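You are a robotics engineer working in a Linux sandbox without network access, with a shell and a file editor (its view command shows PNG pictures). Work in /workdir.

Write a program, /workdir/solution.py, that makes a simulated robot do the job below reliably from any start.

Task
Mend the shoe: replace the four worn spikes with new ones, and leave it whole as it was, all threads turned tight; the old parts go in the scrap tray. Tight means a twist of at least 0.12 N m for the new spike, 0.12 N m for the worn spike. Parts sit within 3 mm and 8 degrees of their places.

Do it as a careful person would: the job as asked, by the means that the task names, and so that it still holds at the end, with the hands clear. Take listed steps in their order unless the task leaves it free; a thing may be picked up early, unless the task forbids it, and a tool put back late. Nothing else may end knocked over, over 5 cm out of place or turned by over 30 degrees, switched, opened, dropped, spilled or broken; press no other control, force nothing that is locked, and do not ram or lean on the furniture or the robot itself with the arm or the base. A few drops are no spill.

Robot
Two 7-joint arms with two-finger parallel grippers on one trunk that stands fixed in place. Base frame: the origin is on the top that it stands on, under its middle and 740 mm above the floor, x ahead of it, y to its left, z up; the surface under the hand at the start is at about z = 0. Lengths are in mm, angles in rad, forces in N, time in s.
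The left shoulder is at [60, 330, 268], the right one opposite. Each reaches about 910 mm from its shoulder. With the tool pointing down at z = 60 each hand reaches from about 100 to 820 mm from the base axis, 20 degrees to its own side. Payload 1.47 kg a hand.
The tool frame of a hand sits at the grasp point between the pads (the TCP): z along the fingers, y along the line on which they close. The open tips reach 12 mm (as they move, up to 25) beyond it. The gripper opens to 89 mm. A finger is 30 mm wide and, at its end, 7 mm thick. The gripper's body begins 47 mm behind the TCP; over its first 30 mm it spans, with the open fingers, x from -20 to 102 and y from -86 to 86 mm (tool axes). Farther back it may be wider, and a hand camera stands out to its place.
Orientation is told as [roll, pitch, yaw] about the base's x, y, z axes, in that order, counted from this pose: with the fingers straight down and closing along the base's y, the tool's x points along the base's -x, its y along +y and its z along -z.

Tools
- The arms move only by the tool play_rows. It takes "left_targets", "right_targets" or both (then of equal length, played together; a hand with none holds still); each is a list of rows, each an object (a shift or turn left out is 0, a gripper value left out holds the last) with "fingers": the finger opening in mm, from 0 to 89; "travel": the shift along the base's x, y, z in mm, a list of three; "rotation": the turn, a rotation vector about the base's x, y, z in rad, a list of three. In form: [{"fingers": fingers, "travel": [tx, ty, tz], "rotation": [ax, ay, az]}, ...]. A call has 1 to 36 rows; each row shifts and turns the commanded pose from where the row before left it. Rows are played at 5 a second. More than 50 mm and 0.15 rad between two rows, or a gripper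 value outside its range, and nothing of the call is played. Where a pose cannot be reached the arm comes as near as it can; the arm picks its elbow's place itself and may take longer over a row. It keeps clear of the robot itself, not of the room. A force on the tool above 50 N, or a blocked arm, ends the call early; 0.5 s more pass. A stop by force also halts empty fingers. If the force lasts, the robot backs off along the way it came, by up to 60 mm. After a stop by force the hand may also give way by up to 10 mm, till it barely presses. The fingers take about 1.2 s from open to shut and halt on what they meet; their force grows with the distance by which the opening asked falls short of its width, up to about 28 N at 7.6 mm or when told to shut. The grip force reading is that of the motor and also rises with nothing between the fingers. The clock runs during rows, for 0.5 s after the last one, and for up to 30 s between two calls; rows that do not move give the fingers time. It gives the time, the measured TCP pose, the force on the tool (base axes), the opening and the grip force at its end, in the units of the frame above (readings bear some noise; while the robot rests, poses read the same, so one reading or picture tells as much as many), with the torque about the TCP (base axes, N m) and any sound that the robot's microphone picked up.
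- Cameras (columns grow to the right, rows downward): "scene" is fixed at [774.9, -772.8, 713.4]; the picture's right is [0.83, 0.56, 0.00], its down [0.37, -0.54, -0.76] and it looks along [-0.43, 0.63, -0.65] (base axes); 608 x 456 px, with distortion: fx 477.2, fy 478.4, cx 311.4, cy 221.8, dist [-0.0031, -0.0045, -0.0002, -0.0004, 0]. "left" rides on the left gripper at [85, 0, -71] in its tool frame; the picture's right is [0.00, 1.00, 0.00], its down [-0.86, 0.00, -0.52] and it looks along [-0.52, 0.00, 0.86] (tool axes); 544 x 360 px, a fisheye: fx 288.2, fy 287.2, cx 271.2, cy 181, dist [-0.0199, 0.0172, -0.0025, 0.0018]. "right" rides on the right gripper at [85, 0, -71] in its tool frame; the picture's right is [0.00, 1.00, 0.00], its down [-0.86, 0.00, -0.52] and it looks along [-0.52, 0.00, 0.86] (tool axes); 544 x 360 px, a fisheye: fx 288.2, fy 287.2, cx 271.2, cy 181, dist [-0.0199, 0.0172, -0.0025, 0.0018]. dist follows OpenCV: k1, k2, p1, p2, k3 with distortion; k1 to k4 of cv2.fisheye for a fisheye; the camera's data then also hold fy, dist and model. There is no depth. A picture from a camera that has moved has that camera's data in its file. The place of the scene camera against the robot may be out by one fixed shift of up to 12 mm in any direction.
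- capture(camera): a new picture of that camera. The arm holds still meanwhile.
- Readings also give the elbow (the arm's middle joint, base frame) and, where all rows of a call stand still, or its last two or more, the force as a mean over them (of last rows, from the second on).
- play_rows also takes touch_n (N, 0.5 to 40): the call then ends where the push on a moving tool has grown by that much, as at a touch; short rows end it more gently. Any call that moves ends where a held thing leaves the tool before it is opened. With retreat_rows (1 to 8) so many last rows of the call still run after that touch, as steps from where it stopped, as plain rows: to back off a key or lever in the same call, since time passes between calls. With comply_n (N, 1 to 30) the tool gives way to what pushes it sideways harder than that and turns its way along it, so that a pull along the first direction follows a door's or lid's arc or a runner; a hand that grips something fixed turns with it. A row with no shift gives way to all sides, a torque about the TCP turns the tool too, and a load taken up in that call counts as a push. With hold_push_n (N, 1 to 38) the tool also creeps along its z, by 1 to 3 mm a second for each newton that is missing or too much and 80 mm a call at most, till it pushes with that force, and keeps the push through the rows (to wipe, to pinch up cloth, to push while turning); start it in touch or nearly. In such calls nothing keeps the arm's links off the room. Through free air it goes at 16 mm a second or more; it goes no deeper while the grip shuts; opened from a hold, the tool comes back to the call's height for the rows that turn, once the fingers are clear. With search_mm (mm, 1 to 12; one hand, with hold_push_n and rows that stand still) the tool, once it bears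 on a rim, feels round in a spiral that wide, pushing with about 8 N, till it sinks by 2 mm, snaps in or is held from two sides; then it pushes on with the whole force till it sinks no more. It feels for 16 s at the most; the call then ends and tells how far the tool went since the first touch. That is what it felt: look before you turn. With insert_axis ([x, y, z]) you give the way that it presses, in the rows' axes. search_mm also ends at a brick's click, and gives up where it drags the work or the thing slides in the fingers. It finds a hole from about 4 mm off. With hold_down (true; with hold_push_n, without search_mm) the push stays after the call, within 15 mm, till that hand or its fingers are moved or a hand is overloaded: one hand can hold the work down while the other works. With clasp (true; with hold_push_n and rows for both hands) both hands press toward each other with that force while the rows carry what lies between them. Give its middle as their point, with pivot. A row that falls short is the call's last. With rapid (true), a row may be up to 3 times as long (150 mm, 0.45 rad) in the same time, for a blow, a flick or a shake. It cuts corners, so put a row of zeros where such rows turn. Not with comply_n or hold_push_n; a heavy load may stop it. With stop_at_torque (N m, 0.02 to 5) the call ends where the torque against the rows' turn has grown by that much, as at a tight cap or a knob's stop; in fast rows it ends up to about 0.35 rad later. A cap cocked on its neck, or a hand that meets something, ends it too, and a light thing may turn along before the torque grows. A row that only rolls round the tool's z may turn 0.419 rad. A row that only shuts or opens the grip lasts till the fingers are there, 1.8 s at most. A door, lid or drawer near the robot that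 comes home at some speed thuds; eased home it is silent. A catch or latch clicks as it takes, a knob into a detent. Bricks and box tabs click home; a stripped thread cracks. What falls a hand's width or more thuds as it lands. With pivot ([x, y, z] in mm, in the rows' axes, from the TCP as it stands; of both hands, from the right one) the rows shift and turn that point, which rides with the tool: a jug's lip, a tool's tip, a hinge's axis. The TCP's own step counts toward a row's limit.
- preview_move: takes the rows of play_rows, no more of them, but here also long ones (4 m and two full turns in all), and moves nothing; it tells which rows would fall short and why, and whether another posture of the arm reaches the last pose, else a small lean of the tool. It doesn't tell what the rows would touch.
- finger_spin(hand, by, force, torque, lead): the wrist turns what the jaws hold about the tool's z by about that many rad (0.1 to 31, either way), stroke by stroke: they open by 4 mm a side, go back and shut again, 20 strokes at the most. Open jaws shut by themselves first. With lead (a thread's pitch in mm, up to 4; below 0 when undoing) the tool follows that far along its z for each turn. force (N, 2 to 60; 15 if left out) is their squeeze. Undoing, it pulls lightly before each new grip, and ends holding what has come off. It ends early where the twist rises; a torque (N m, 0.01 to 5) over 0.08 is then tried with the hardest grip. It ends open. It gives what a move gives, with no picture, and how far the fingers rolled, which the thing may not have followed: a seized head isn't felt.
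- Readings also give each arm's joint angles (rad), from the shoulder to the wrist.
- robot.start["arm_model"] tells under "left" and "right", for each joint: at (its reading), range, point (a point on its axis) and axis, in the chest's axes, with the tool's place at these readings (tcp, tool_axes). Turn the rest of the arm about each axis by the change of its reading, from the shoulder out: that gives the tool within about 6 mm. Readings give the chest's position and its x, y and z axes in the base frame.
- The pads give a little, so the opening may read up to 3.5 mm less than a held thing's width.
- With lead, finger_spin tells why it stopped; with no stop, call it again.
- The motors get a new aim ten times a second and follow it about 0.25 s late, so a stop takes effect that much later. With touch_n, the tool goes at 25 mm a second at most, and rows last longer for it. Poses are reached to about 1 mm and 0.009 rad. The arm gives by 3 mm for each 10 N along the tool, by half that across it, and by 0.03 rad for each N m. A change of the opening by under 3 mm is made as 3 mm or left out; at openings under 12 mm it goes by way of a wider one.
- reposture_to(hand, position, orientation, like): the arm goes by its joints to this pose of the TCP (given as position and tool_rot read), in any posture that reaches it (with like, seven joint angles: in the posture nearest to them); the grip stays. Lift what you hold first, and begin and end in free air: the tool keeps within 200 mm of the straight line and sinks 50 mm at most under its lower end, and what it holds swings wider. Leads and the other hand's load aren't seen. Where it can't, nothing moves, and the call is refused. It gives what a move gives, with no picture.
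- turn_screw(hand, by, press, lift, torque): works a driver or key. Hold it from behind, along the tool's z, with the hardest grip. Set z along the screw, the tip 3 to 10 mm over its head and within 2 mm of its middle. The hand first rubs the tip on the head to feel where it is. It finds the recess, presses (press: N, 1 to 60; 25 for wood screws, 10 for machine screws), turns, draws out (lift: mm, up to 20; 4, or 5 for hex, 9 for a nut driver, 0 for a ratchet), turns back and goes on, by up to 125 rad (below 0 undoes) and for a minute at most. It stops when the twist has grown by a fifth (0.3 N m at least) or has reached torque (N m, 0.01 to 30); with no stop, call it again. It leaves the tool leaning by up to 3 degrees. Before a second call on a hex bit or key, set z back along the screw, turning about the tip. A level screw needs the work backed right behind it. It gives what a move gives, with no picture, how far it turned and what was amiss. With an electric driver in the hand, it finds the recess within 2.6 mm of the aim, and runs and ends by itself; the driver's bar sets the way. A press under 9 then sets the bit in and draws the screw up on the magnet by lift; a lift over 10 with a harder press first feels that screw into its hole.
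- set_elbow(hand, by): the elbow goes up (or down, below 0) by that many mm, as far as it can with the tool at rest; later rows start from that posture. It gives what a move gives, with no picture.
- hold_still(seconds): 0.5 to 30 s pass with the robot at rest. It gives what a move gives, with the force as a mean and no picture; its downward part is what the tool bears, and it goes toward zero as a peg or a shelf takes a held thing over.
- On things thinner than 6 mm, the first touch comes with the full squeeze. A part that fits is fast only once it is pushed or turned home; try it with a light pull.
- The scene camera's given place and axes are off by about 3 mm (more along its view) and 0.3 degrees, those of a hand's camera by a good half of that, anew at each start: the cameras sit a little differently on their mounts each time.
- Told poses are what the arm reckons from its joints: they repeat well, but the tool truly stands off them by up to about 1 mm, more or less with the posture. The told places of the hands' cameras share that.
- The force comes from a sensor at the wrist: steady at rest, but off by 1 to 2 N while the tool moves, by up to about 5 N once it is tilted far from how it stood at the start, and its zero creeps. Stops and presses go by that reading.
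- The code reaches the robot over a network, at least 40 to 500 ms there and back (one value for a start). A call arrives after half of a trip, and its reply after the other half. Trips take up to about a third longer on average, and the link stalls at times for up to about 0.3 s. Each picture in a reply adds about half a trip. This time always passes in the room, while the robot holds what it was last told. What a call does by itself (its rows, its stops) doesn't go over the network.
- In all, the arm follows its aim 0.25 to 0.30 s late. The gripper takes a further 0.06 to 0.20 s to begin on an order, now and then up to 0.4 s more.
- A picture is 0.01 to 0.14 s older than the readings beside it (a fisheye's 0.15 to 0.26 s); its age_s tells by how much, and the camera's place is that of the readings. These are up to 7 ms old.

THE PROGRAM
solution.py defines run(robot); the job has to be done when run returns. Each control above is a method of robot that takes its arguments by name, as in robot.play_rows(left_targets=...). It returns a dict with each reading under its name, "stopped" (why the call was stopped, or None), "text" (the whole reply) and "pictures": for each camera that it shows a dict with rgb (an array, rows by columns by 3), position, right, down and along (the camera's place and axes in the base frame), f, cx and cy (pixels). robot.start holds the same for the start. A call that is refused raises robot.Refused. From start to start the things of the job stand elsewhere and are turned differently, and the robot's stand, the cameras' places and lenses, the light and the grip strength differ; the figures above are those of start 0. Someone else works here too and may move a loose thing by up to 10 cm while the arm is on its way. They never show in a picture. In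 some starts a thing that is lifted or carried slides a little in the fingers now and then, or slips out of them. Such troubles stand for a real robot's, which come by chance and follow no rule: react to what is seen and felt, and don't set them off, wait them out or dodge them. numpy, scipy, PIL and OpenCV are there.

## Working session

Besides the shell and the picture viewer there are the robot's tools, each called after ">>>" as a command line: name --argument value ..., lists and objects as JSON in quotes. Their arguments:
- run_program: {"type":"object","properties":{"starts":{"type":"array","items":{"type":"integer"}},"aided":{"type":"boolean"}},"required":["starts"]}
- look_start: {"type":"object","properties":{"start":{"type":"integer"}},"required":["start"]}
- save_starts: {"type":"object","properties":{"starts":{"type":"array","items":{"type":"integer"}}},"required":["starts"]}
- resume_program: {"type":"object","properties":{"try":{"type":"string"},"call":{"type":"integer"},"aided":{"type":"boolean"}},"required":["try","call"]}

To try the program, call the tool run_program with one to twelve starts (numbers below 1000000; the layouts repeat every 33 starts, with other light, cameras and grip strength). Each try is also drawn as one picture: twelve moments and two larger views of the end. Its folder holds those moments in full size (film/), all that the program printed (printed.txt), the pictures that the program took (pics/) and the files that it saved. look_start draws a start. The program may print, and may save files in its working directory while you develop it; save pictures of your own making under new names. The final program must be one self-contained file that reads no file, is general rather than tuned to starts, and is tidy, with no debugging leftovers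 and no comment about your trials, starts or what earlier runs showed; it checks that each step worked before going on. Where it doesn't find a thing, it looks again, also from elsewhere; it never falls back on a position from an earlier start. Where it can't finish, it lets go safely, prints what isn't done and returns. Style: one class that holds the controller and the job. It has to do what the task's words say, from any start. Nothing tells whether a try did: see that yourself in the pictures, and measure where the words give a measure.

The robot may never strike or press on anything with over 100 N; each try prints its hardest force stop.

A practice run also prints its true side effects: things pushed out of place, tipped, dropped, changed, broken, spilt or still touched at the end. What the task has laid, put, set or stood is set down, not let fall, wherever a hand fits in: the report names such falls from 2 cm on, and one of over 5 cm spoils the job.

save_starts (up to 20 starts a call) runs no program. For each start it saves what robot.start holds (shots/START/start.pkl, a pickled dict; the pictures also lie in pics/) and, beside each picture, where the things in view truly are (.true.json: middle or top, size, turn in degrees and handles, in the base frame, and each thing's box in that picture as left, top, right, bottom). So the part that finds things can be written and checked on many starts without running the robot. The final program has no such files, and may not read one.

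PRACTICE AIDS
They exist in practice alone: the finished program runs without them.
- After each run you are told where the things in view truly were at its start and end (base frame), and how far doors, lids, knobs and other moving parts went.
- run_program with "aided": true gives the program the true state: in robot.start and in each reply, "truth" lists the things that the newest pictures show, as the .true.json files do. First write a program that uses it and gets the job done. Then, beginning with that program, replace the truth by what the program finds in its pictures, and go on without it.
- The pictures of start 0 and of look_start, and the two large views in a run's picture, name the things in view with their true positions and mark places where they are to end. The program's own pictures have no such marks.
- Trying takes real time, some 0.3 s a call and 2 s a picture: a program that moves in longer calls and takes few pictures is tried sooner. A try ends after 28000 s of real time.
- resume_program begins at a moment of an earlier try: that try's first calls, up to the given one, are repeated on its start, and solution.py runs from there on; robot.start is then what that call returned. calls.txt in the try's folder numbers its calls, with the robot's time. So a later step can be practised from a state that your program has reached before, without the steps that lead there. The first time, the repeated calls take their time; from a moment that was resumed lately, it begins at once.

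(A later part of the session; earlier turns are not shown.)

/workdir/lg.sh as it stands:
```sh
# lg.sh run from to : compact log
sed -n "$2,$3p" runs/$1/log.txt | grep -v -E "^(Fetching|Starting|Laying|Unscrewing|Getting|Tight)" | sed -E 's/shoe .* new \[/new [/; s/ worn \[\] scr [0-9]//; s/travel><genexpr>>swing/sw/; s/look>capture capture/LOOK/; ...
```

```bash
cd /workdir && sh lg.sh 033_start121 166 224 230; echo ......; sh lg.sh 033_start121 461 578 230
```

```text
== fetching a new spike for socket 5
132 <genexpr>>swing>reposture r   t 318.1 p [101.9, -25, 255.5] F [0.7, 0.3, -0.2] w 36.0 q [0.951, -0.639, 0.391, 2.482, 0.244, 1.267, -0.895] 
133 look_at>LOOK right
   new [[117, -50, 7], [88, -162, 7]]
   locate 1 [116.91 -49.95   7.  ] tilt 0 misfit 0.058 floor 0.0 truth [118, -51, 7] tilt 0 err [-1.09  1.05  0.  ]
134 <genexpr>>swing>reposture r   t 326.4 p [271.4, -444.7, 481.8] F [0.5, 0, -0.3] w 36.0 q [0.117, -0.724, 0.283, 2.325, -0.984, 1.972, -0.642] 
135 <genexpr>>swing>reposture r   t 328.2 p [97.1, -509.3, 652.3] F [0, -0.2, -0.3] w 36.0 q [-0.295, -0.763, 0.229, 2.246, -1.604, 2.33, -0.515] 
136 <genexpr>>swing>reposture r   t 329.9 p [-32.8, -365.7, 737.5] F [0.4, 0.1, -0.2] w 36.0 q [-0.733, -0.81, 0.192, 2.168, -2.197, 2.665, -0.372] 
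137 <genexpr>>swing>reposture r   t 332.3 p [-198.7, -386.8, 519.4] F [0.4, 0.5, 0.2] w 36.0 q [-1.19, -0.651, -0.464, 1.871, -1.105, 2.539, -1.292] 
138 <genexpr>>swing>reposture r   t 334.6 p [-177.1, -339.9, 449.9] F [0.5, 0.2, 0] w 36.0 q [-1.599, -0.55, -1.115, 1.583, -0.028, 2.409, -2.135] 
139 <genexpr>>swing>reposture r   t 336.0 p [-238.2, -461.6, 504.3] F [0.6, 0, 0.3] w 36.0 q [-1.414, -0.41, -1.037, 1.36, -0.054, 2.131, -2.244] 
140 fetch>shove l 1x{'fingers': 0}  t 337.8 p [-170.6, 863, 308.1] F [0.3, -0.3, 1] w 0.0  
141 <genexpr>>swing>reposture l   t 362.8 p [401.1, 689.8, 381.4] F [0.1, 0.1, 0.7] w 0.0 q [-1.314, 0, 0.354, 1.648, 0.318, 1.438, 2.271] 
142 <genexpr>>swing>reposture l   t 366.2 p [436.9, 176.8, 455.9] F [-0.9, 2.3, -2.3] w 0.0 q [-0.003, -0.353, 0.038, 1.878, 0.602, 1.531, 2.072] 
143 <genexpr>>swing>reposture l   t 368.6 p [43.2, 19, 531.2] F [0.1, 3.3, -2.9] w 0.0 q [1.187, -0.709, -0.171, 2.114, 0.895, 1.628, 1.859] 
144 <genexpr>>swing>reposture l   t 371.4 p [-135.4, 283.3, 601.1] F [3.6, 1.4, 1] w 0.0 q [1.941, -0.911, -0.265, 2.327, 1.36, 2.084, 1.562] 
  That failed: there is no free way for the arm.
145 back_off>release l 1x{'fingers': 36.0}  t 373.1 p [-135.3, 283.4, 601.1] F [3.9, 1.1, 1.1] w 36.0  
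146 back_off>LOOK scene
   new [[117, -50, 7], [88, -162, 7]]
147 back_off>LOOK left
   new [[117, -50, 7], [88, -162, 7]]
== FAILED
== fetching a new spike for socket 5
148 <genexpr>>swing>reposture l   t 378.0 p [-73.3, 190.9, 418.3] F [2.7, 0.8, 0] w 36.0 q [1.527, -0.763, -0.23, 2.433, 0.808, 2.108, 0.922] 
149 <genexpr>>swing>reposture l   t 380.4 p [80, 142, 179.6] F [3.1, -1.1, 2.6] w 36.0 q [1.012, -0.129, 0.421, 2.407, 0.044, 1.714, -0.216] 
150 <genexpr>>swing>reposture l   t 382.8 p [186.2, -34, 310.1] F [2.3, 0.6, 0.6] w 36.0 q [0.22, 0.339, 1.051, 1.59, 0.037, 1.944, -1.225] 
151 <genexpr>>swing>reposture l   t 384.7 p [281.5, -154.9, 292.7] F [0.1, 2.1, -1.9] w 36.0 q [-0.162, 0.571, 1.367, 1.705, 0.007, 1.241, -1.52] 
152 <genexpr>>swing>reposture l   t 386.6 p [444.1, -169.3, 436.4] F [-1.1, 3.8, -3] w 36.0 q [-0.552, 0.826, 1.703, 1.824, -0.063, 0.532, -1.791] 
153 <genexpr>>swing>reposture l   t 388.7 p [252.7, -133.6, 125.3] F [-0.1, 0.2, 0] w 36.0 q [-0.133, 0.77, 1.438, 2.131, -0.925, 0.956, -1.993] 
154 <genexpr>>swing>reposture l   t 390.2 p [101.2, -180.9, 155.7] F [-1, 1.4, -1.1] w 36.0 q [0.021, 0.951, 1.62, 2.234, -1.25, 0.939, -2.225] 
155 <genexpr>>swing>reposture l   t 391.4 p [88, -138.9, 132.1] F [-0.6, 1.1, -1] w 36.0 q [-0.035, 0.997, 1.663, 2.358, -1.312, 1.011, -2.344] 
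156 look_at>LOOK left
   new [[88, -163, 7], [265, -305, 23], [117, -50, 7]]
   locate 1 [  88.54 -161.68    7.  ] tilt 0 misfit 0.050 floor 0.0 truth [89, -163, 7] tilt 0 err [-0.46  1.32  0.  ]
157 <genexpr>>swing>reposture l   t 394.9 p [93.7, -162.5, 128.4] F [-0.7, 1.4, -1] w 36.0 q [0.04, 0.941, 1.569, 2.257, -1.197, 0.941, -1.744] 
158 <genexpr>>swing>reposture l   t 397.7 p [98.7, -151.9, 88.3] F [-0.3, 0.7, -0.5] w 36.0 q [0.152, 0.792, 1.363, 2.211, -0.916, 0.838, -0.286] 
159 fetch>move l 1x{'travel': [-0.29, 0.08, 0.01]} {'touch_n': 10.0} t 398.8 p [97.9, -151.6, 88.6] F [0, 0.7, -0.7] w 36.0  
160 fetch>LOOK left
   new [[90, -162, 7], [265, -305, 23], [117, -50, 7]]
   locate 2 [  89.13 -162.59    7.  ] tilt 0 misfit 0.078 floor 0.0 truth [89, -163, 7] tilt 0 err [0.13 0.41 0.  ]
161 fetch>pick_up>move l 5x{'travel': [-0.76, -1.21, -7.94]} {'touch_n': 10.0} t 403.0 p [93.6, -158, 49.2] F [0.2, 0.6, -0.4] w 36.0  
162 fetch>pick_up>feel_toward l 14x{'travel': [-0.14, -0.15, -1.43]} {'touch_n': 5} t 406.7 p [91.9, -159.7, 29.4] F [-0.3, 0.5, -0.5] w 36.0  
163 fetch>pick_up>shut l 1x{'fingers': 0}  t 408.4 p [92.2, -159.8, 29.3] F [-0.1, 0.5, -0.3] w 24.8  
164 fetch>pick_up>withdraw l 7x{'travel': [1.02, 1.05, 8.45]} {'touch_n': 10.0} t 411.7 p [100.2, -152.4, 88] F [0.2, 0.3, -0.7] w 24.8  
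165 look_in_hand>LOOK left
   new [[282, -322, 7], [265, -305, 23], [117, -50, 7]]
   inside [ 0.29  0.   22.68] axis [ 0.17 -0.   -0.99] truth [97, -156, 66] tilt 0 err [ 0.31  0.63 -0.3 ]
== starting a new spike in socket 5
166 <genexpr>>swing>reposture l   t 415.4 p [108.1, -134.7, 215.6] F [-0.4, 0.2, 0.1] w 24.8 q [-0.298, 0.333, 1.963, 2.248, -0.756, 0.983, -0.96] 
167 <genexpr>>swing>reposture l   t 418.1 p [452.3, 91.9, 108.6] F [-0.4, 0.7, -0.7] w 24.8 q [-0.913, 0.702, 1.463, 2.283, -0.771, 0.836, -0.532] 
168 set_aside>put_down>move l 6x{'travel': [-0.03, -1.53, -9.88]} {'touch_n': 10.0} t 422.2 p [452.8, 84.2, 49.2] F [-0.5, 0.6, -0.7] w 24.8  
169 set_aside>put_down>feel_toward l 26x{'travel': [-0.03, -0.06, -1.46]} {'touch_n': 3.0} t 426.3 p [452.7, 82.3, 29.5] F [-0.3, 0.6, -0.4] w 24.8  ["STOP 16 touch
170 set_aside>put_down>release l 1x{'fingers': 36.0}  t 427.8 p [452.7, 82.3, 29.5] F [-0.1, 0.7, -0.4] w 36.4  
171 set_aside>put_down>move l 2x{'travel': [-0.29, 0.22, 9.9]} {'touch_n': 10.0} t 429.5 p [451.3, 82.6, 49.1] F [-0.3, 1, -0.8] w 36.4  
172 set_aside>put_down>withdraw l 5x{'travel': [-0.03, 1.31, 7.89]} {'touch_n': 10.0} t 432.1 p [451.7, 89.8, 88.6] F [-0.6, 0.6, -0.5] w 36.4  
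......
== fetching a new spike for socket 8
359 <genexpr>>swing>reposture r   t 812.6 p [240.3, 189.5, 384.1] F [0.4, 0, 0] w 36.0 q [-0.007, 0.253, 1.374, 1.578, -0.176, 1.276, -0.625] 
360 <genexpr>>swing>reposture r   t 815.3 p [185.3, 176.1, 226] F [0.4, 0, -0.4] w 36.0 q [-0.719, -0.469, 1.852, 1.813, 0.476, 1.227, -0.838] 
361 <genexpr>>swing>reposture r   t 818.1 p [130.1, 37.7, 195.3] F [0.3, 0, -0.3] w 36.0 q [-0.356, 0.99, 1.915, 2.318, -0.731, 1.346, -1.323] 
362 <genexpr>>swing>reposture r   t 819.6 p [111.5, -54.2, 190.5] F [0.8, 0.1, -0.3] w 36.0 q [-0.709, 1.044, 2.269, 2.658, -0.74, 1.377, -1.602] 
363 look_at>LOOK right
   new [[118, -51, 7]]
   locate 1 [117.58 -51.14   7.  ] tilt 0 misfit 0.054 floor 0.0 truth [118, -51, 7] tilt 0 err [-0.42 -0.14  0.  ]
364 <genexpr>>swing>reposture r   t 828.2 p [309.9, 10.7, 200.1] F [0, -0.2, -0.5] w 36.0 q [-1.496, -0.976, 2.047, 1.258, 0.349, 2.173, -0.782] 
365 <genexpr>>swing>reposture r   t 830.8 p [428.5, -210.9, 399.1] F [0.1, -0.2, -0.6] w 36.0 q [-1.614, -0.855, 1.515, 1.342, 0.038, 2.119, -1.192] 
366 <genexpr>>swing>reposture r   t 832.5 p [303, -444.5, 571.6] F [-0.2, -0.1, -0.4] w 36.0 q [-1.662, -0.723, 0.946, 1.44, -0.284, 2.07, -1.588] 
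367 <genexpr>>swing>reposture r   t 835.1 p [21.2, -529.3, 639.2] F [0, 0.1, -0.4] w 36.0 q [-1.744, -0.646, 0.361, 1.517, -0.581, 2.037, -2.023] 
368 <genexpr>>swing>reposture r   t 837.6 p [-241.2, -404.3, 600.7] F [0, 0.3, -0.3] w 36.0 q [-1.878, -0.576, -0.202, 1.613, -0.867, 1.976, -2.475] 
369 <genexpr>>swing>reposture r   t 840.5 p [-237.8, -461.5, 504.1] F [0.2, 0.3, -0.4] w 36.0 q [-1.361, -0.449, -1.038, 1.36, -0.087, 2.135, -2.201] 
370 fetch>shove l 1x{'fingers': 0}  t 843.0 p [-171.8, 862.3, 307.2] F [0.1, 0, 0.5] w 0.0  
  That failed: there is no free way for the arm.
371 back_off>release l 1x{'fingers': 36.0}  t 853.8 p [-171.9, 862.3, 307.2] F [0.5, -0.3, 0.7] w 36.0  
372 back_off>LOOK scene
   new [[118, -51, 7]]
373 back_off>LOOK left
   new [[118, -51, 7]]
== FAILED
== fetching a new spike for socket 8
374 <genexpr>>swing>reposture l   t 858.1 p [284.7, 821.9, 279] F [-0.4, 0.6, 0.6] w 36.0 q [-2.005, 0.305, 0.88, 1.658, 0.026, 1.265, 1.822] 
375 <genexpr>>swing>reposture l   t 860.7 p [535.4, 472.9, 265.8] F [-0.6, 1, -0.5] w 36.0 q [-1.709, 0.271, 1.433, 1.892, -0.03, 1.176, 1.201] 
376 <genexpr>>swing>reposture l   t 863.2 p [434.9, 86.6, 240] F [-0.3, 0.6, -0.9] w 36.0 q [-1.34, 0.321, 1.951, 2.135, -0.168, 1.089, 0.648] 
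377 <genexpr>>swing>reposture l   t 865.1 p [117.4, -57.3, 189.7] F [0.4, 0.4, 0.5] w 36.0 q [-0.951, 0.286, 2.412, 2.375, -0.225, 0.998, 0.033] 
378 look_at>LOOK left
   new [[117, -50, 7]]
   locate 1 [117.44 -50.66   7.  ] tilt 0 misfit 0.047 floor 0.0 truth [118, -51, 7] tilt 0 err [-0.56  0.34  0.  ]
  That failed: no hand can get there.
379 back_off>release l 1x{'fingers': 36.0}  t 872.2 p [118.1, -57.1, 189.5] F [0.1, 0.4, 0] w 36.0  
380 back_off>LOOK scene
   new [[117, -51, 7]]
381 back_off>LOOK left
   new [[117, -50, 7]]
== FAILED
== fetching a new spike for socket 8
382 <genexpr>>swing>reposture l   t 876.9 p [90.9, -64.7, 255.5] F [0, 0.1, -0.1] w 36.0 q [-0.756, 0.393, 2.356, 2.229, -0.293, 1.21, -0.876] 
383 look_at>LOOK left
   new [[118, -50, 7]]
   locate 1 [117.57 -49.82   7.  ] tilt 0 misfit 0.068 floor 0.0 truth [118, -51, 7] tilt 0 err [-0.43  1.18  0.  ]
384 fetch>shove l 1x{'fingers': 0}  t 882.7 p [91, -64.8, 255.3] F [0, 0.1, 0] w 0.0  
  That failed: there is no free way for the arm.
385 back_off>release l 1x{'fingers': 36.0}  t 894.3 p [91, -64.8, 255.3] F [0, -0.2, 0.2] w 36.0  
386 back_off>LOOK scene
   new [[118, -50, 7]]
387 back_off>LOOK left
   new [[118, -50, 7]]
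== FAILED
== fetching a new spike for socket 8
388 <genexpr>>swing>reposture l   t 899.9 p [419, 69.3, 268.2] F [-0.6, 0.6, -0.7] w 36.0 q [-1.178, 0.382, 1.888, 2.026, -0.209, 1.244, -0.038] 
389 <genexpr>>swing>reposture l   t 902.1 p [535.7, 452.4, 269.2] F [-0.5, 1, -0.7] w 36.0 q [-1.59, 0.374, 1.412, 1.817, -0.127, 1.29, 0.801] 
390 <genexpr>>swing>reposture l   t 904.1 p [289.6, 815.8, 275] F [0, 0, -0.1] w 36.0 q [-1.951, 0.337, 0.855, 1.618, 0, 1.323, 1.604] 
391 <genexpr>>swing>reposture l   t 906.4 p [-173.9, 861.1, 308.3] F [0.1, -0.3, 0.8] w 36.0 q [-2.431, 0.361, 0.471, 1.407, 0.033, 1.367, 2.477] 
392 <genexpr>>swing>reposture l   t 909.6 p [283.1, 806.5, 249.4] F [-0.6, 0.8, 0.2] w 36.0 q [-1.981, 0.389, 0.894, 1.641, -0.042, 1.342, 1.241] 
393 <genexpr>>swing>reposture l   t 912.3 p [512.9, 449.7, 239.5] F [-0.8, 1.5, -1.3] w 36.0 q [-1.616, 0.44, 1.424, 1.876, -0.155, 1.312, 0.03] 
394 <genexpr>>swing>reposture l   t 914.8 p [396.3, 94.2, 251.3] F [-0.5, 0.8, -0.9] w 36.0 q [-1.185, 0.55, 1.909, 2.101, -0.314, 1.307, -1.145] 
395 <genexpr>>swing>reposture l   t 917.3 p [102.6, -23.6, 255.5] F [0.2, 0.3, 0] w 36.0 q [-0.726, 0.609, 2.347, 2.332, -0.436, 1.292, -2.346] 
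396 look_at>LOOK left
   new [[118, -50, 7]]
   locate 1 [117.66 -49.49   7.  ] tilt 0 misfit 0.055 floor 0.0 truth [118, -51, 7] tilt 0 err [-0.34  1.51  0.  ]
397 fetch>shove l 1x{'fingers': 0}  t 922.5 p [102.1, -23.2, 255.5] F [0.1, 0.2, 0.4] w 0.0  
398 <genexpr>>swing>reposture l   t 929.0 p [-28.1, 149.1, 421.4] F [3.7, 1.7, 0.8] w 0.0 q [-0.656, 0.878, 2.058, 2.41, 0.689, 1.885, -2.41] 
399 <genexpr>>swing>reposture l   t 930.8 p [-167.6, 307.8, 478.9] F [4.4, 0.3, 1.7] w 0.0 q [-0.459, 1.054, 2.656, 2.567, 0.967, 1.627, -1.758] 
  That failed: there is no free way for the arm.
400 back_off>release l 1x{'fingers': 36.0}  t 932.5 p [-168, 307, 478.8] F [4.4, 0.5, 1.7] w 36.0  
401 back_off>LOOK scene
   new [[118, -49, 7]]
402 back_off>LOOK left
   new [[118, -49, 7]]
== FAILED
== fetching a new spike for socket 8
403 <genexpr>>swing>reposture l   t 936.8 p [73.7, 58.1, 546.6] F [0.6, 2.6, -2.2] w 36.0 q [-0.962, 0.902, 2.466, 1.932, 0.367, 1.614, -1.634] 
404 <genexpr>>swing>reposture l   t 938.7 p [90.8, -64.4, 255.3] F [0.2, 0.1, -0.1] w 36.0 q [-0.737, 0.398, 2.34, 2.227, -0.304, 1.215, -0.86] 
405 look_at>LOOK left
   new [[119, -50, 7]]
   locate 1 [118.23 -50.42   7.  ] tilt 0 misfit 0.078 floor 0.0 truth [118, -51, 7] tilt 0 err [0.23 0.58 0.  ]
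406 <genexpr>>swing>reposture l   t 947.5 p [418.7, 69.5, 266.3] F [0.1, 0.5, -0.6] w 36.0 q [-1.14, 0.403, 1.862, 2.021, -0.23, 1.257, -0.017] 
407 <genexpr>>swing>reposture l   t 950.3 p [536, 450.1, 266.6] F [-0.7, 0.8, -0.6] w 36.0 q [-1.585, 0.377, 1.41, 1.822, -0.133, 1.285, 0.808] 
408 <genexpr>>swing>reposture l   t 952.4 p [290.8, 813.7, 273.5] F [0.1, 0.3, 0.6] w 36.0 q [-1.957, 0.332, 0.862, 1.63, 0, 1.314, 1.614] 
409 <genexpr>>swing>reposture l   t 955.3 p [-169.7, 862.2, 307.6] F [0.3, -0.4, 0.8] w 36.0 q [-2.433, 0.363, 0.482, 1.408, 0.031, 1.367, 2.478] 
410 fetch>shove r 1x{'fingers': 0}  t 957.0 p [-238.1, -461.6, 503.8] F [-0.3, 0, -0.2] w 0.0  
411 <genexpr>>swing>reposture r   t 966.0 p [-496.7, -240.1, 344.2] F [0, 0.1, -0.3] w 0.0 q [-1.578, 0.166, -1.513, 1.995, -0.993, 0.937, -1.134] 
412 <genexpr>>swing>reposture r   t 968.4 p [-271.4, -103.3, 156] F [-0.4, 0, -0.2] w 0.0 q [-1.806, 0.815, -1.986, 2.649, -1.854, -0.281, -0.103] 
413 <genexpr>>swing>reposture r   t 971.1 p [-2.8, -120.5, 180.8] F [0, 0.2, -0.3] w 0.0 q [-2.353, 1.218, -2.648, 2.951, -2.265, -0.995, 1.326] 
414 <genexpr>>swing>reposture r   t 973.1 p [116.4, -75.7, 185.4] F [-0.1, 0.4, -0.3] w 0.0 q [-2.656, 1.023, -2.546, 2.829, -2.358, -0.714, 0.515] 
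415 fetch>shove>move r 14x{'travel': [-0.02, 0.02, -9.98]} {'touch_n': 10.0} t 979.6 p [116.4, -75.5, 46] F [0.2, 0.1, -0.2] w 0.0  
416 fetch>shove>feel_toward r 10x{'travel': [-0.03, 0, -1.43]} {'touch_n': 3.0} t 982.2 p [116.1, -75.2, 36.6] F [0.1, 0.1, -0.5] w 0.0  ["stopped in row 8 (right hand): touch
417 fetch>shove r 7x{'travel': [0, 2.86, 0]} {'touch_n': 12} t 984.5 p [116.3, -55.6, 36.5] F [0.2, 0.1, -0.5] w 0.0  
418 fetch>shove>move r 2x{'travel': [0, 0, 6]} {'touch_n': 10.0} t 985.9 p [116.4, -54.7, 48.5] F [0.2, 0.3, -0.4] w 0.0  
419 fetch>shove>move r 3x{'travel': [-0.09, -6.92, -0.93]} {'touch_n': 10.0} t 987.7 p [115.7, -75.4, 45.7] F [-0.1, 0.5, -0.2] w 0.0  
420 fetch>shove>move r 14x{'travel': [0.05, -0.02, 9.98]} {'touch_n': 10.0} t 994.2 p [117, -75.8, 186.4] F [0.2, 0.2, -0.2] w 0.0  
421 <genexpr>>swing>reposture r   t 996.6 p [39.8, -103.2, 180.2] F [0, 0.2, -0.1] w 0.0 q [-2.436, 1.138, -2.613, 2.901, -2.332, -0.88, 1.077] 
422 <genexpr>>swing>reposture r   t 999.1 p [-291.1, -350.4, 270.7] F [-0.2, 0, -0.4] w 0.0 q [-1.187, 0.456, -2.649, 2.653, -1.827, -1.08, 0.897] 
423 <genexpr>>swing>reposture r   t 1002.0 p [-550.2, -297.2, 350.7] F [-0.1, 0.3, -0.4] w 0.0 q [-1.232, 0.005, -1.887, 2.009, -0.963, 0.524, -0.648] 
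424 <genexpr>>swing>reposture r   t 1004.9 p [-238, -460.8, 503.3] F [-0.3, 0.2, -0.3] w 0.0 q [-1.309, -0.492, -1.033, 1.361, -0.127, 2.138, -2.157] 
425 fetch>shove>release r 1x{'fingers': 36.0}  t 1006.9 p [-237.6, -461.1, 503.5] F [-0.3, 0.1, -0.5] w 36.0  
== fetching a new spike for socket 8
426 <genexpr>>swing>reposture r   t 1010.8 p [66.8, -498.2, 481.4] F [0.1, 0.3, -0.1] w 36.0 q [-1.061, -0.787, -0.6, 1.939, 0.335, 2.121, -1.977] 
427 <genexpr>>swing>reposture r   t 1012.9 p [315.6, -287.1, 409.6] F [-0.1, 0.2, -0.3] w 36.0 q [-0.251, -0.744, 0.037, 2.18, 0.38, 1.717, -1.274] 
428 <genexpr>>swing>reposture r   t 1015.1 p [118.2, -10, 255.7] F [-0.2, 0.2, -0.5] w 36.0 q [0.545, -0.689, 0.677, 2.419, 0.424, 1.318, -0.583] 
429 look_at>LOOK right
   new [[125, -33, 7]]
   locate 1 [125.35 -32.51   7.  ] tilt 0 misfit 0.070 floor 0.0 truth [126, -34, 7] tilt 0 err [-0.65  1.49  0.  ]
  That failed: no hand can get there.
430 back_off>release r 1x{'fingers': 36.0}  t 1019.6 p [118.3, -10, 255.7] F [-0.1, 0.2, -0.5] w 36.0  
431 back_off>LOOK scene
   new [[125, -33, 7]]
432 back_off>LOOK right
   new [[125, -33, 7]]
== FAILED
```

```bash
cd /workdir && grep -n "^def \|^    def " src/b_vision.py src/d_looking.py; sed -n '/^def grips/,$p' src/b_vision.py src/a_geometry.py | head -120
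```

```text
src/b_vision.py:5:def project(view, points):
src/b_vision.py:20:def rays(view, pixels):
src/b_vision.py:26:def at_height(view, pixels, height):
src/b_vision.py:32:def in_frame(view, points, border):
src/b_vision.py:37:def coarse_pixels(view):
src/b_vision.py:41:def full_size(view, coarse):
src/b_vision.py:45:def read_picture(camera, picture, correction):
src/b_vision.py:73:def blobs(view, mask, height):
src/b_vision.py:86:def shape_of(kind):
src/b_vision.py:88:    def drum(radius, bottom, top):
src/b_vision.py:108:def lowest_point(kind, pose):
src/b_vision.py:112:def cut_patch(view, kind, pose, known):
src/b_vision.py:124:def silhouette(patch, kind, pose, swell=1.0):
src/b_vision.py:136:def fit_pose(patches, kind, guess, slack, axes=np.eye(3), rounds=8):
src/b_vision.py:144:    def drawn(change):
src/b_vision.py:149:    def errors(change):
src/b_vision.py:171:def best_fit(patches, kind, guesses, slack, axes=np.eye(3), finish=1):
src/b_vision.py:178:def spun(pose, count=3):
src/b_vision.py:183:def match_sole(view):
src/b_vision.py:204:def upright_in(inside):
src/b_vision.py:209:def put_downs(kind, inside):
src/b_vision.py:227:def grips(kind, spike, floor):
src/b_vision.py:254:def stands_behind(spot):
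src/b_vision.py:273:def amended(record, **changes):
src/b_vision.py:277:def crowding(spare):
src/b_vision.py:282:def joint_way(a, b):
src/d_looking.py:4:    def capture(self, camera):
src/d_looking.py:8:    def look(self, camera=None):
src/d_looking.py:13:    def look_at(self, point, unlike=(), ranges=(210, 270, 340), hands=None):
src/d_looking.py:32:    def study(self, view):
src/d_looking.py:43:    def depth_map(self, view):
src/d_looking.py:61:    def unhidden(self, view, points, border=8):
src/d_looking.py:65:    def plain_to_see(self, view, point):
src/d_looking.py:68:    def without_spikes(self, view, known, points):
src/d_looking.py:77:    def spike_patch(self, view, kind, point):
src/d_looking.py:83:    def track_sockets(self, view):
src/d_looking.py:112:    def adjust(self):
src/d_looking.py:135:    def track_box(self, view, kind):
src/d_looking.py:177:    def spikes_about(self, view, kind):
src/d_looking.py:193:    def track_loose(self, view, kind):
src/d_looking.py:203:    def track_scrap(self, view):
src/d_looking.py:219:    def search(self, found, what):
src/d_looking.py:239:    def locate(self, kind, near, views):
src/d_looking.py:267:    def look_in_hand(self):
def grips(kind, spike, floor):
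    """Ways to take a spike by its rim, priced by what will be left to do with it."""
    lean = np.arctan2(spike[1, 2], spike[0, 2])
    level = abs(spike[2, 2]) > np.cos(0.2)
    skews = np.arange(-5, 7) * np.pi / 12 if tilt(spike) < TIPPED + 0.1 else (0, 0.25, -0.25)
    groups = [(0, np.arange(24) * np.pi / 12)] if level else [
        (min(5 * abs(skew), 1.5), [lean + side + skew]) for side in (0, np.pi) for skew in skews]
    options = []
    for (skew_price, yaws), pitch, aside in product(groups, PITCHES, (0, 6, -6)):
        tool = tool_pose((0, 0, 0), yaws[0], pitch)
        bite = BITE + 2 * (1 - (tool[:3, 2] @ spike[:3, 2]) ** 2) * (not level)
        if pitch:
            # Leant over, the pads' lower corner has to stay off the floor, so the spike sits near that corner.
            limit = (spike[2, 3] - floor - 2 - bite * np.cos(pitch)) / abs(np.sin(pitch)) - 15
            if limit < -12 or aside and np.sign(pitch) * aside > limit:
                continue
            aside = np.sign(pitch) * min(np.sign(pitch) * aside, limit)
        inside = np.linalg.inv(tool) @ spike
        inside[:3, 3] = (aside, 0, TIP - bite)
        ready = kind == "new" and upright_in(inside)
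        rest = 6 * (np.pi - tilt(inside)) if ready else 2 + put_downs(kind, inside)[0][0]
        for yaw in yaws:
            pose = tool_pose(spike[:3, 3], yaw, pitch) @ pose_at(-inside[:3, 3])
            options.append(Record(pose=pose, price=rest + skew_price + 0.6 * abs(pitch) + 0.04 * abs(aside)))
    return options


def stands_behind(spot):
    """Ways to stand the shut fingers just off the floor behind a spike, each facing it from one of 24 sides."""
    tip = np.array(list(product(np.linspace(-15, 15, 21), np.linspace(-7, 7, 11), np.linspace(TIP - 21, TIP, 15))))
    options = []
    for step, pitch, roll in product(range(24), PITCHES, (0, 0.25, -0.25, 0.5, -0.5)):
        tool = tool_pose((0, 0, 0), step * np.pi / 12, pitch, roll)
        points = carry(tool, tip)
        lowest = points[:, 2].min()
        for side in (step + 6, step + 18) if roll else range(step, step + 24, 6):
            ahead, across = direction(side * np.pi / 12), direction((side + 6) * np.pi / 12)
            toe, face, overhang = (points[points[:, 2] < lowest + height] for height in (2.5, 6, 11))
            front, middle = (toe @ ahead).max(), ((face @ across).max() + (face @ across).min()) / 2
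            price = 0.4 * abs(pitch) + abs(roll) + 0.15 * ((overhang @ ahead).max() - front)
            for gap, aside in product((2, 0), (0, 3, -3)):
                shift = spot - (front + SPIKE_RADIUS + gap) * ahead + (aside - middle) * across + (3 - lowest) * UP
                options.append(Record(pose=shifted(tool, shift), side=side, price=price + 0.3 * (2 - gap + abs(aside))))
    return options


def amended(record, **changes):
    return Record(**{**vars(record), **changes})


def crowding(spare):
    """The price of having only this much room to spare."""
    return 1.5 * np.exp(-np.maximum(spare, 0) / 12)


def joint_way(a, b):
    return np.linalg.norm((b - a) * (1, 1, 1, 1, 0.7, 0.7, 0.4), axis=-1)
"""Replace the worn spikes of a shoe that stands sole up on a cobbler's last.

Lengths are in mm and angles in rad. A pose is a 4 x 4 matrix in the robot's base frame unless
its name says otherwise. A step that goes wrong raises RuntimeError; the job then backs off,
looks again and takes up whatever is left to do.
"""
import time
from collections import Counter
from functools import partial
from itertools import combinations, permutations, product
from types import SimpleNamespace as Record

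import cv2
import numpy as np
from scipy.optimize import least_squares
from scipy.spatial.transform import Rotation

HANDS = ("left", "right")
UP = np.array([0.0, 0.0, 1.0])
FINGERS_DOWN = np.diag([-1.0, 1.0, -1.0, 1.0])

# The shoe, in its own frame: the origin is on the bench under the heel socket, x points to the heel.
SOCKETS = np.array([(0, 0), (-50, -25.9), (-50, 25), (-150, -31.1), (-150, 25.2), (-201.8, -34.9),
                    (-201.9, 24.2), (-247.9, -6.8)])
SOLE = 139.0            # height of the treads and of the sockets' mouths
SEATED = 141.0          # height of the middle of a spike that is screwed home
# Solids are upright rounded boxes: x, y, angle, half length, half width, rounding, bottom, top.
SHOE = np.array([(x, y, 0, 0, 0, radius, bottom, SOLE) for x, y, radius, bottom in (
    (-238, -6, 32, 95), (-215, -6, 43, 82), (-185, -4, 51, 70), (-160, -3, 52, 58), (-130, -2, 51, 45),
    (-100, -2, 48, 28), (-70, -1, 46, 10), (-42, -1, 43, 10), (-15, -1, 42, 20))])
FOOT_PLATE = np.array([(-43, 0, 0, 45, 45, 8, 0, 10)])
BENCH = np.array([(-115, 62, 0, 715, 428, 0, -50, 0)])
KEEP_OUT = np.array([(0, 975, 0, 2000, 500, 0, 0, 2000), (1085, 0, 0, 500, 2000, 0, 0, 2000),
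                     (-655, 435, 0, 185, 65, 10, 0, 90), (440, 400, 0, 0, 0, 90, 0, 80),
                     (-1450, 0, 0, 500, 2000, 0, 0, 200)])
UNFINISHED = {"worn": "still holds a worn spike", "empty": "is empty", "started": "holds a spike that isn't tight",
              "amiss": "holds a spike that sits badly"}

# The loose things. A spike's frame sits in the middle of its disc, z points from stem to prongs.
TRAY_SIZE, TRAY_FLOOR = (160, 120, 30), 4.0
BLOCK_SIZE = (120, 110, 16)
SPIKE_RADIUS, STEM_END = 12.5, 7.0
PRONG_TOP = {"new": 7.5, "worn": 5.0}
ROUND_ABOUT = np.array([(0, 0, 0), (13, 0, 0), (-13, 0, 0), (0, 13, 0), (0, -13, 0)])

# Turning and gripping.
PITCH = 3.0             # of the thread
STROKE = 2 * np.pi / 3  # one turn of the wrist; two prongs on, so that the pads meet the same faces
SNUG, TIGHT = 0.10, 0.19  # N m; the job asks for 0.12
LEAST_TURN = 4.5        # a spike that gets tight sooner sits crooked in its thread
OPEN = 36.0             # finger opening round a spike
TIP = 25.0              # how far the fingertips reach beyond the TCP when they hold a spike
BITE = 2.5              # how far they reach beyond the middle of the disc
HOVER = 60.0
PULL = 3.5              # N; a spike that stays put under this pull is held by its thread
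GIVE = np.array([0.15, 0.15, 0.3])  # how far the arm gives for each newton, with the fingers down
WARY = 10.0             # N; a push that ends any move in a narrow place
TIPPED = 0.445          # how far a spike leans when it rests on its stem and its rim
PITCHES = np.radians([0, 10, -10, 20, -20, 28, -28, 35, -35, 42, 50, 57])

# The robot: capsules (link, end, end, radius) of the right arm from its shoulder with all joints at
# zero, balls (x, y, z, radius, margin) of the hand in the tool frame, and the stand between the arms.
ARM_CAPSULES = (
```

```bash
cd /workdir && cat mock.py; cat edit.py; grep -n "415 fetch\|416 fetch" runs/033_start121/log.txt | cut -c1-300
```

```text
"""Kinematic stand-in for the robot: logic and planner tests only."""
import sys,pickle,time,os,traceback,numpy as np,cv2
import main as M
from main import *
from cam import shoepose
from truth import things
np.set_printoptions(precision=2,suppress=True,linewidth=160)
M.time=Record(sleep=lambda s:None,process_time=time.process_time)
class Refused(Exception): pass
class Mock:
    Refused=Refused
    def __init__(s,n,slip=0,moves=0,seed=0):
        s.rng=np.random.default_rng(seed); s.slip=slip; s.moves=moves; s.traymoves=int(os.environ.get('TRAY',0))
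        s.start=pickle.load(open(f'shots/{n}/start.pkl','rb')); th=things(n); o,a=shoepose(th)
        s.shoe=pose_at((*o,0),a*UP); s.arms={h:model_arm(s.start,h) for h in HANDS}
        s.q={h:np.array(s.start[h+'_joint angles']) for h in HANDS}; s.w=dict.fromkeys(HANDS,88.8); s.t=0; s.calls=0; s.pics=0
        s.spikes=[]
        for t in th:
            if t['name'] in('new spike','worn spike'):
                c=np.array(t['centre'],float); k=t['name'].split()[0]
                P=pose_at(c,np.radians(t['yaw'])*UP)@pose_at(turn=(np.radians(t.get('tilt',0)),0,0))
                if c[2]>100:
                    i=int(np.argmin(distance(carry(s.shoe,np.c_[SOCKETS,np.zeros(8)])[:,:2],c[:2])))
                    P[:3,3]=carry(s.shoe,(*SOCKETS[i],SEATED)); s.spikes.append(Record(kind=k,pose=P,socket=i,turn=7.,held=None,orig=True))
                else:
                    P[2,3]-=lowest_point(k,P); s.spikes.append(Record(kind=k,pose=P,socket=None,turn=0,held=None,orig=False))
        g=lambda nm,d:next((pose_at(t['centre'],np.radians(t['yaw'])*UP) for t in th if t['name']==nm),s.shoe@pose_at(d))
        s.box={'tray':g('scrap tray',(-326,-4,15)),'block':g('spike block',(133,-3,8))}
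        if n%33==22: s.box['block']=pose_at((277,-242,8),np.radians(-73)*UP)
        s.c=Cobbler(s); s.c.shoe=s.shoe; s.c.boxes=s.box; s.minspare=99; s.top=0; s.edge=999; s.falls=[]
        s.start=dict(s.start); s.start['pictures']={c:s.render(c,p) for c,p in s.start['pictures'].items()}
    def tool(s,h): return tool_poses(s.arms[h],s.q[h][None])[0]
    def reply(s,stopped=None,text=''):
        r={'stopped':stopped,'text':text,'time':s.t}; s.calls+=1
        for h in HANDS:
            T=s.tool(h); r[h+'_position']=T[:3,3].tolist(); r[h+'_tool_rot']=Rotation.from_matrix((T@FINGERS_DOWN)[:3,:3]).as_euler('xyz').tolist()
            r[h+'_joint angles']=s.q[h].tolist(); r[h+'_grip_width']=s.w[h]; r[h+'_force']=[0,0,getattr(s,'fz',0)]; r[h+'_torque']=[0,0,0]
        return r
    def render(s,cam,p=None):
        p=dict(p or s.start['pictures'][cam])
        if cam!='scene':
            T=s.tool(cam); p['position']=carry(T,LENS); p['right']=T[:3,:3]@(0,1,0); p['down']=T[:3,:3]@unit(np.array([-.857,0,-.515])); p['along']=T[:3,:3]@unit(np.array([-.515,0,.857]))
        v=read_picture(cam,dict(p,rgb=np.full_like(p['rgb'],128)),np.eye(4)); o=v.pose[:3,3]; F=3
        im=np.full((v.size[1]*F,v.size[0]*F,3),128,np.uint8); items=[]
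        def poly(pts,col,d):
            if ((pts-o)@v.pose[:3,2]).min()>5: items.append((d,pts,col))
        for k,B in s.box.items(): poly(carry(B,SHAPES[k].points),(170,50,45) if k=='tray' else (170,135,95),1e5)
        for x,y,_,_,_,r,b,t in placed(SHOE,s.shoe):
            poly(np.array([(x+r*np.cos(a),y+r*np.sin(a),z) for a in np.arange(16)*np.pi/8 for z in(b,t)]),(50,50,52),9000)
        for sp in s.spikes:
            col=(230,105,50) if sp.kind=='new' else (140,116,85); sh=SHAPES[sp.kind]; pts=carry(sp.pose,sh.points)
            d=distance(sp.pose[:3,3],o)+(10000 if sp.pose[2,3]<100 and not sp.held else 0)
            for part in sh.parts: poly(pts[part],col,d)
            if (o-sp.pose[:3,3])@sp.pose[:3,2]<0: poly(pts[sh.stem],(150,150,150),d-.1)
        for b in np.concatenate([MAST]+[np.c_[ball_centres(s.arms[h],s.q[h][None])[0],s.arms[h].radius] for h in HANDS]):
            if distance(b[:3],o)>b[3]+25:
                w=unit(b[:3]-o); u=unit(np.cross(w,(.3,.5,.8))); n=np.cross(w,u)
                poly(np.array([b[:3]+.9*b[3]*(np.cos(a)*u+np.sin(a)*n) for a in np.arange(12)*np.pi/6]),(30,30,30) if b[3]<26 else (235,235,235),distance(b[:3],o)+(0 if b[2]>100 else 10000))
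        for d,pts,col in sorted(items,key=lambda i:-i[0]):
            cv2.fillConvexPoly(im,cv2.convexHull(np.clip(((project(v,pts)+.5)*F-.5)*8,-1e6,1e6).astype(np.int32)),col,shift=3)
        p['rgb']=cv2.resize(im,v.size,interpolation=cv2.INTER_AREA); return p
    def capture(s,camera):
        s.t+=.5; s.pics+=1; p=s.render(camera)
        if os.environ.get('PICS'): cv2.imwrite(f'v/m{s.pics:03d}.png',p['rgb'][...,::-1])
        return {'pictures':{camera:p}}
    def check(s,h):
        s.c.readings=s.reply(); s.calls-=1; s.c.hand=h; a=s.arms[h]; a.centres[a.link==7,:3]=carry(a.tool,hand_balls(min(s.w[h],36))[:,:3]); C=ball_centres(a,s.q[h][None])[0]; m=a.link>=2
        big=m&(a.radius>10)
        d=(np.minimum(np.minimum(solid_distance(C,s.c.solids()),C[:,2]),ball_distance(C,s.c.other_arm(h)))-a.radius)[big].min()
        if d<min(s.minspare,4):
            import inspect; k=(np.minimum(np.minimum(solid_distance(C,s.c.solids()),C[:,2]),ball_distance(C,s.c.other_arm(h)))-a.radius)[big].argmin()
            print('    [close] %.1f'%d,h,[f.function for f in inspect.stack(0)[2:7]],'L',a.link[big][k],'r',a.radius[big][k],C[big][k].round(),s.q[h])
        s.minspare=min(s.minspare,d)
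        if s.inhand(h): p=s.tool(h)[:3,3]; s.top=max(s.top,p[2]); s.edge=min(s.edge,s.c.within_bench(p))
    def inhand(s,h): return next((x for x in s.spikes if x.held and x.held[0]==h),None)
    def floor(s,p): return s.c.floors(p)[0]
    def drop(s,x,wild=False):
        x.held=None
        if x.socket is not None: return
        f=s.floor(x.pose[:3,3]); fall=lowest_point(x.kind,x.pose)-f
        if fall>8: s.falls.append(round(fall))
        t=tilt(x.pose); z=x.pose[:3,2]; ax=unit(np.cross(UP,z)+1e-9)
        if wild: t=s.rng.uniform(0,np.pi); x.pose[:2,3]+=s.rng.normal(0,40,2); f=s.floor(x.pose[:3,3])
        new=0 if t<np.radians(16) else TIPPED if t<np.radians(65) else np.pi/2 if t<np.radians(115) else np.pi
        P=pose_at(turn=ax*(new-tilt(x.pose)))@x.pose; P[:3,3]=x.pose[:3,3]; P[2,3]+=f-lowest_point(x.kind,P); x.pose=P
    def carry_on(s,h):
        x=s.inhand(h)
        if x and x.socket is None:
            x.pose=s.tool(h)@x.held[1]
    def trouble(s,h):
        x=s.inhand(h)
        if x and x.socket is None and s.rng.random()<s.slip: s.w[h]=0; s.drop(x,True); print('   [slip]',x.kind,x.pose[:3,3],np.degrees(tilt(x.pose)))
        if s.moves and s.rng.random()<.05:
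            s.moves-=1; x=s.rng.choice([x for x in s.spikes if x.socket is None and not x.held and x.kind=='new'] or [None])
            for _ in range(50):
                if x is None: break
                p=x.pose[:3,3]+np.append(s.rng.uniform(-70,70,2),0)
                if solid_distance(p[None],s.c.solids())[0]>30: x.pose[:3,3]=p; print('   [moved]',p); break
    def tray_trouble(s,h):
        x=s.inhand(h); B=s.box['tray']
        if s.traymoves and x and x.kind=='worn' and distance(s.tool(h)[:3,3],B[:3,3])<150 and s.rng.random()<.3:
            for _ in range(200):
                d=np.append(s.rng.uniform(-70,70,2),0); N=shifted(B,d); P=carry(N,SHAPES['tray'].points); s.box['tray']=None; sol=s.c.solids(); s.box['tray']=B
                new=[y.pose[:3,3] for y in s.spikes if y.kind=='new' and y.socket is None]
                if np.linalg.norm(d)>50 and solid_distance(P,sol).min()>8 and (s.c.within_bench(P)>10).all() and all(distance(P,p).min()>30 for p in new):
                    for y in s.spikes:
                        if y.socket is None and not y.held and s.floor(y.pose[:3,3])==TRAY_FLOOR: y.pose=shifted(y.pose,d)
                    s.box['tray']=N; s.traymoves-=1; print('   [tray moved]',d); return
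    def reposture_to(s,hand,position,orientation,like):
        a,b=s.q[hand].copy(),np.array(like)+s.rng.normal(0,.008,7)
        b=reach(s.arms[hand],b[None],tool_poses(s.arms[hand],np.array([like])),4)[0][0]
        for q in np.linspace(a,b,12): s.q[hand]=q; s.check(hand)
        s.t+=1+np.abs(b-a).max()/.85; s.carry_on(hand); s.trouble(hand); return s.reply()
    def contact(s,h,T):
        x=s.inhand(h)
        tips=carry(T,[(a,b*(s.w[h]/2+3.5),TIP) for a in(-15,0,15) for b in(1,-1)])
        if solid_distance(tips,np.concatenate([placed([*SHOE,*FOOT_PLATE],s.shoe),s.c.box_solid("block"),s.c.box_solid("tray",TRAY_FLOOR)])).min()<-.2 or tips[:,2].min()<-.2: return True
        if x and x.socket is None:
            P=T@x.held[1]; return lowest_point(x.kind,P)<s.floor(P[:3,3])
        return False
    def play_rows(s,left_targets=None,right_targets=None,touch_n=None,stop_at_torque=None,hold_push_n=None,search_mm=None,pivot=None,**kw):
        h='left' if left_targets else 'right'; rows=left_targets or right_targets; s.t+=.8
        s.tray_trouble(h); s.fz=0
        if len(rows)>36: raise Refused('too many rows')
        if search_mm:
            x=s.inhand(h); s.t+=4; stem=carry(x.pose,-STEM_END*UP); S=carry(s.shoe,np.c_[SOCKETS,np.full(8,SOLE)]); i=np.argmin(distance(S,stem))
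            if distance(S[i,:2],stem[:2])<4.5:
                s.q[h]=reach(s.arms[h],s.q[h][None],shifted(s.tool(h),S[i]-stem-1.7*UP)[None],3)[0][0]; s.carry_on(h); x.socket=int(i); x.turn=0
            return s.reply('it sank')
        for row in rows:
            d,r=np.array(row.get('travel',(0,0,0)),float),np.array(row.get('rotation',(0,0,0)),float); s.t+=.2
            if np.linalg.norm(d)>50 or np.linalg.norm(r)>(.419 if abs(r[2])>.99*np.linalg.norm(r) else .15): raise Refused('row too long')
            T=s.tool(h); G=pose_at(T[:3,3]+d,r)@shifted(T,-T[:3,3]); x=s.inhand(h)
            if x and x.socket is not None:
                x.turn-=r[2]
                if x.turn>6.7 and stop_at_torque and r[2]<0 and x.turn>6.55+2.4*stop_at_torque: x.turn=min(x.turn,7); return s.reply('torque')
                x.turn=min(x.turn,7)
                x.pose[:3,3]=carry(s.shoe,(*SOCKETS[x.socket],SEATED+(7-max(x.turn,0))*3/6.283))
                if d[2]>.9 and x.turn>.5: s.fz=-8; continue
                if d[2]<-2 and not r.any(): continue
                if d[2]>.9: x.socket=None; x.orig=False; x.held=(h,np.linalg.inv(T)@x.pose)
            elif touch_n==12:
                y=min((y for y in s.spikes if y.socket is None),key=lambda y:distance(y.pose[:3,3],carry(T,TIP*UP)))
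                y.pose=pose_at((*(y.pose[:3,3]+d)[:2],8),TIPPED*np.cross(d,UP)/np.linalg.norm(d))
            elif touch_n and s.contact(h,G):
                for k in range(1,11):
                    G=shifted(T,d*k/10)
                    if s.contact(h,G): break
                s.q[h]=reach(s.arms[h],s.q[h][None],G[None],3)[0][0]; s.carry_on(h)
                if x and x.kind=='new' and x.pose[2,3]>100:
                    stem=carry(x.pose,-STEM_END*UP); S=carry(s.shoe,np.c_[SOCKETS,np.full(8,SOLE)]); i=np.argmin(distance(S,stem))
                    if distance(S[i,:2],stem[:2])<1.2:
                        s.q[h]=reach(s.arms[h],s.q[h][None],shifted(s.tool(h),S[i]-stem-1.7*UP)[None],3)[0][0]; s.carry_on(h); x.socket=int(i); x.turn=0
                        if os.environ.get('TOPPLE') and not getattr(s,'toppled',0): s.toppled=1; s.victim=x
                return s.reply('touch')
            q,ok=reach(s.arms[h],s.q[h][None],G[None],4)
            if not ok[0] or np.any(q<s.arms[h].limits[0]) or np.any(q>s.arms[h].limits[1]): return s.reply(None,'out of reach')
            s.q[h]=q[0]; s.carry_on(h); s.check(h)
            if 'fingers' in row:
                s.t+=.6; s.w[h]=row['fingers']
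                if row['fingers']>26 and x:
                    s.drop(x)
                    if getattr(s,'victim',None) is x:
                        s.victim=None; x.socket=None; a=s.rng.uniform(0,6.3); x.pose=pose_at(x.pose[:3,3]+9*direction(a),float(os.environ['TOPPLE'])*direction(s.rng.uniform(0,6.3))); x.pose[2,3]+=SOLE-lowest_point('new',x.pose); print('   [toppled]',x.pose[:3,3])
                elif row['fingers']<20:
                    for x in s.spikes:
                        I=np.linalg.inv(s.tool(h))@x.pose
                        if abs(I[0,3])<19 and abs(I[1,3])<6 and 5<I[2,3]<TIP+3: I[1,3]=0; x.held=(h,I); s.w[h]=24.4; break
        return s.reply()
    def verdict(s):
        ok=all(x.socket is not None and x.turn>6.8 if x.kind=='new' else x.socket is None and not x.held and s.floor(x.pose[:3,3])==TRAY_FLOOR for x in s.spikes)
        return '%s sim %.0fs calls %d pics %d minclear %.1f top %.0f edge %.0f falls %s'%('OK ' if ok else 'BAD',s.t,s.calls,s.pics,s.minspare,s.top,s.edge,s.falls)
if __name__=='__main__':
    import io,contextlib
    for n in map(int,sys.argv[1:]):
        m=Mock(n,float(os.environ.get('SLIP',0)),int(os.environ.get('MOVES',0)),n+int(os.environ.get('SEED',0))); t=time.time(); buf=io.StringIO()
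        with contextlib.redirect_stdout(sys.stdout if os.environ.get('V') else buf):
            try: run(m)
            except Exception: traceback.print_exc(file=sys.stdout)
        print(n,m.verdict(),'cpu %.0fs'%(time.time()-t),flush=True)
        for l in buf.getvalue().split('\n'):
            if l.startswith((' ','Not','Look','Trace')) or 'Error' in l: print('    ',l,flush=True)
import re
def sub(f,a,b,n=1):
    f='src/'+f+'.py'; s=open(f).read(); assert s.count(a)>=1,(f,a); open(f,'w').write(s.replace(a,b) if n==0 else s.replace(a,b,n))
def method(f,name,new):
    f='src/'+f+'.py'; s=open(f).read(); m=re.search(r'    def %s\(self.*?\n(?=\n    def |\n    # ---|\n\ndef |\Z)'%name,s,re.S); assert m,name
    open(f,'w').write(s[:m.start()]+new.strip('\n')+'\n'+s[m.end():])
A,B,C,D,E='a_geometry','b_vision','c_class','d_looking','e_job'
553:415 fetch>shove>move r 14x{'travel': [-0.02, 0.02, -9.98]} {'touch_n': 10.0} t 979.6 p [116.4, -75.5, 46.0] r [0.518, -0.331, -0.091] F [0.2, 0.1, -0.2] Tz -0.01 w 0.0  
554:416 fetch>shove>feel_toward r 10x{'travel': [-0.03, 0.0, -1.43]} {'touch_n': 3.0} t 982.2 p [116.1, -75.2, 36.6] r [0.518, -0.331, -0.093] F [0.1, 0.1, -0.5] Tz -0.01 w 0.0  ["stopped in row 8 (right hand): the force on the tool changed by as much as was asked; the commanded pose now lies on the
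```

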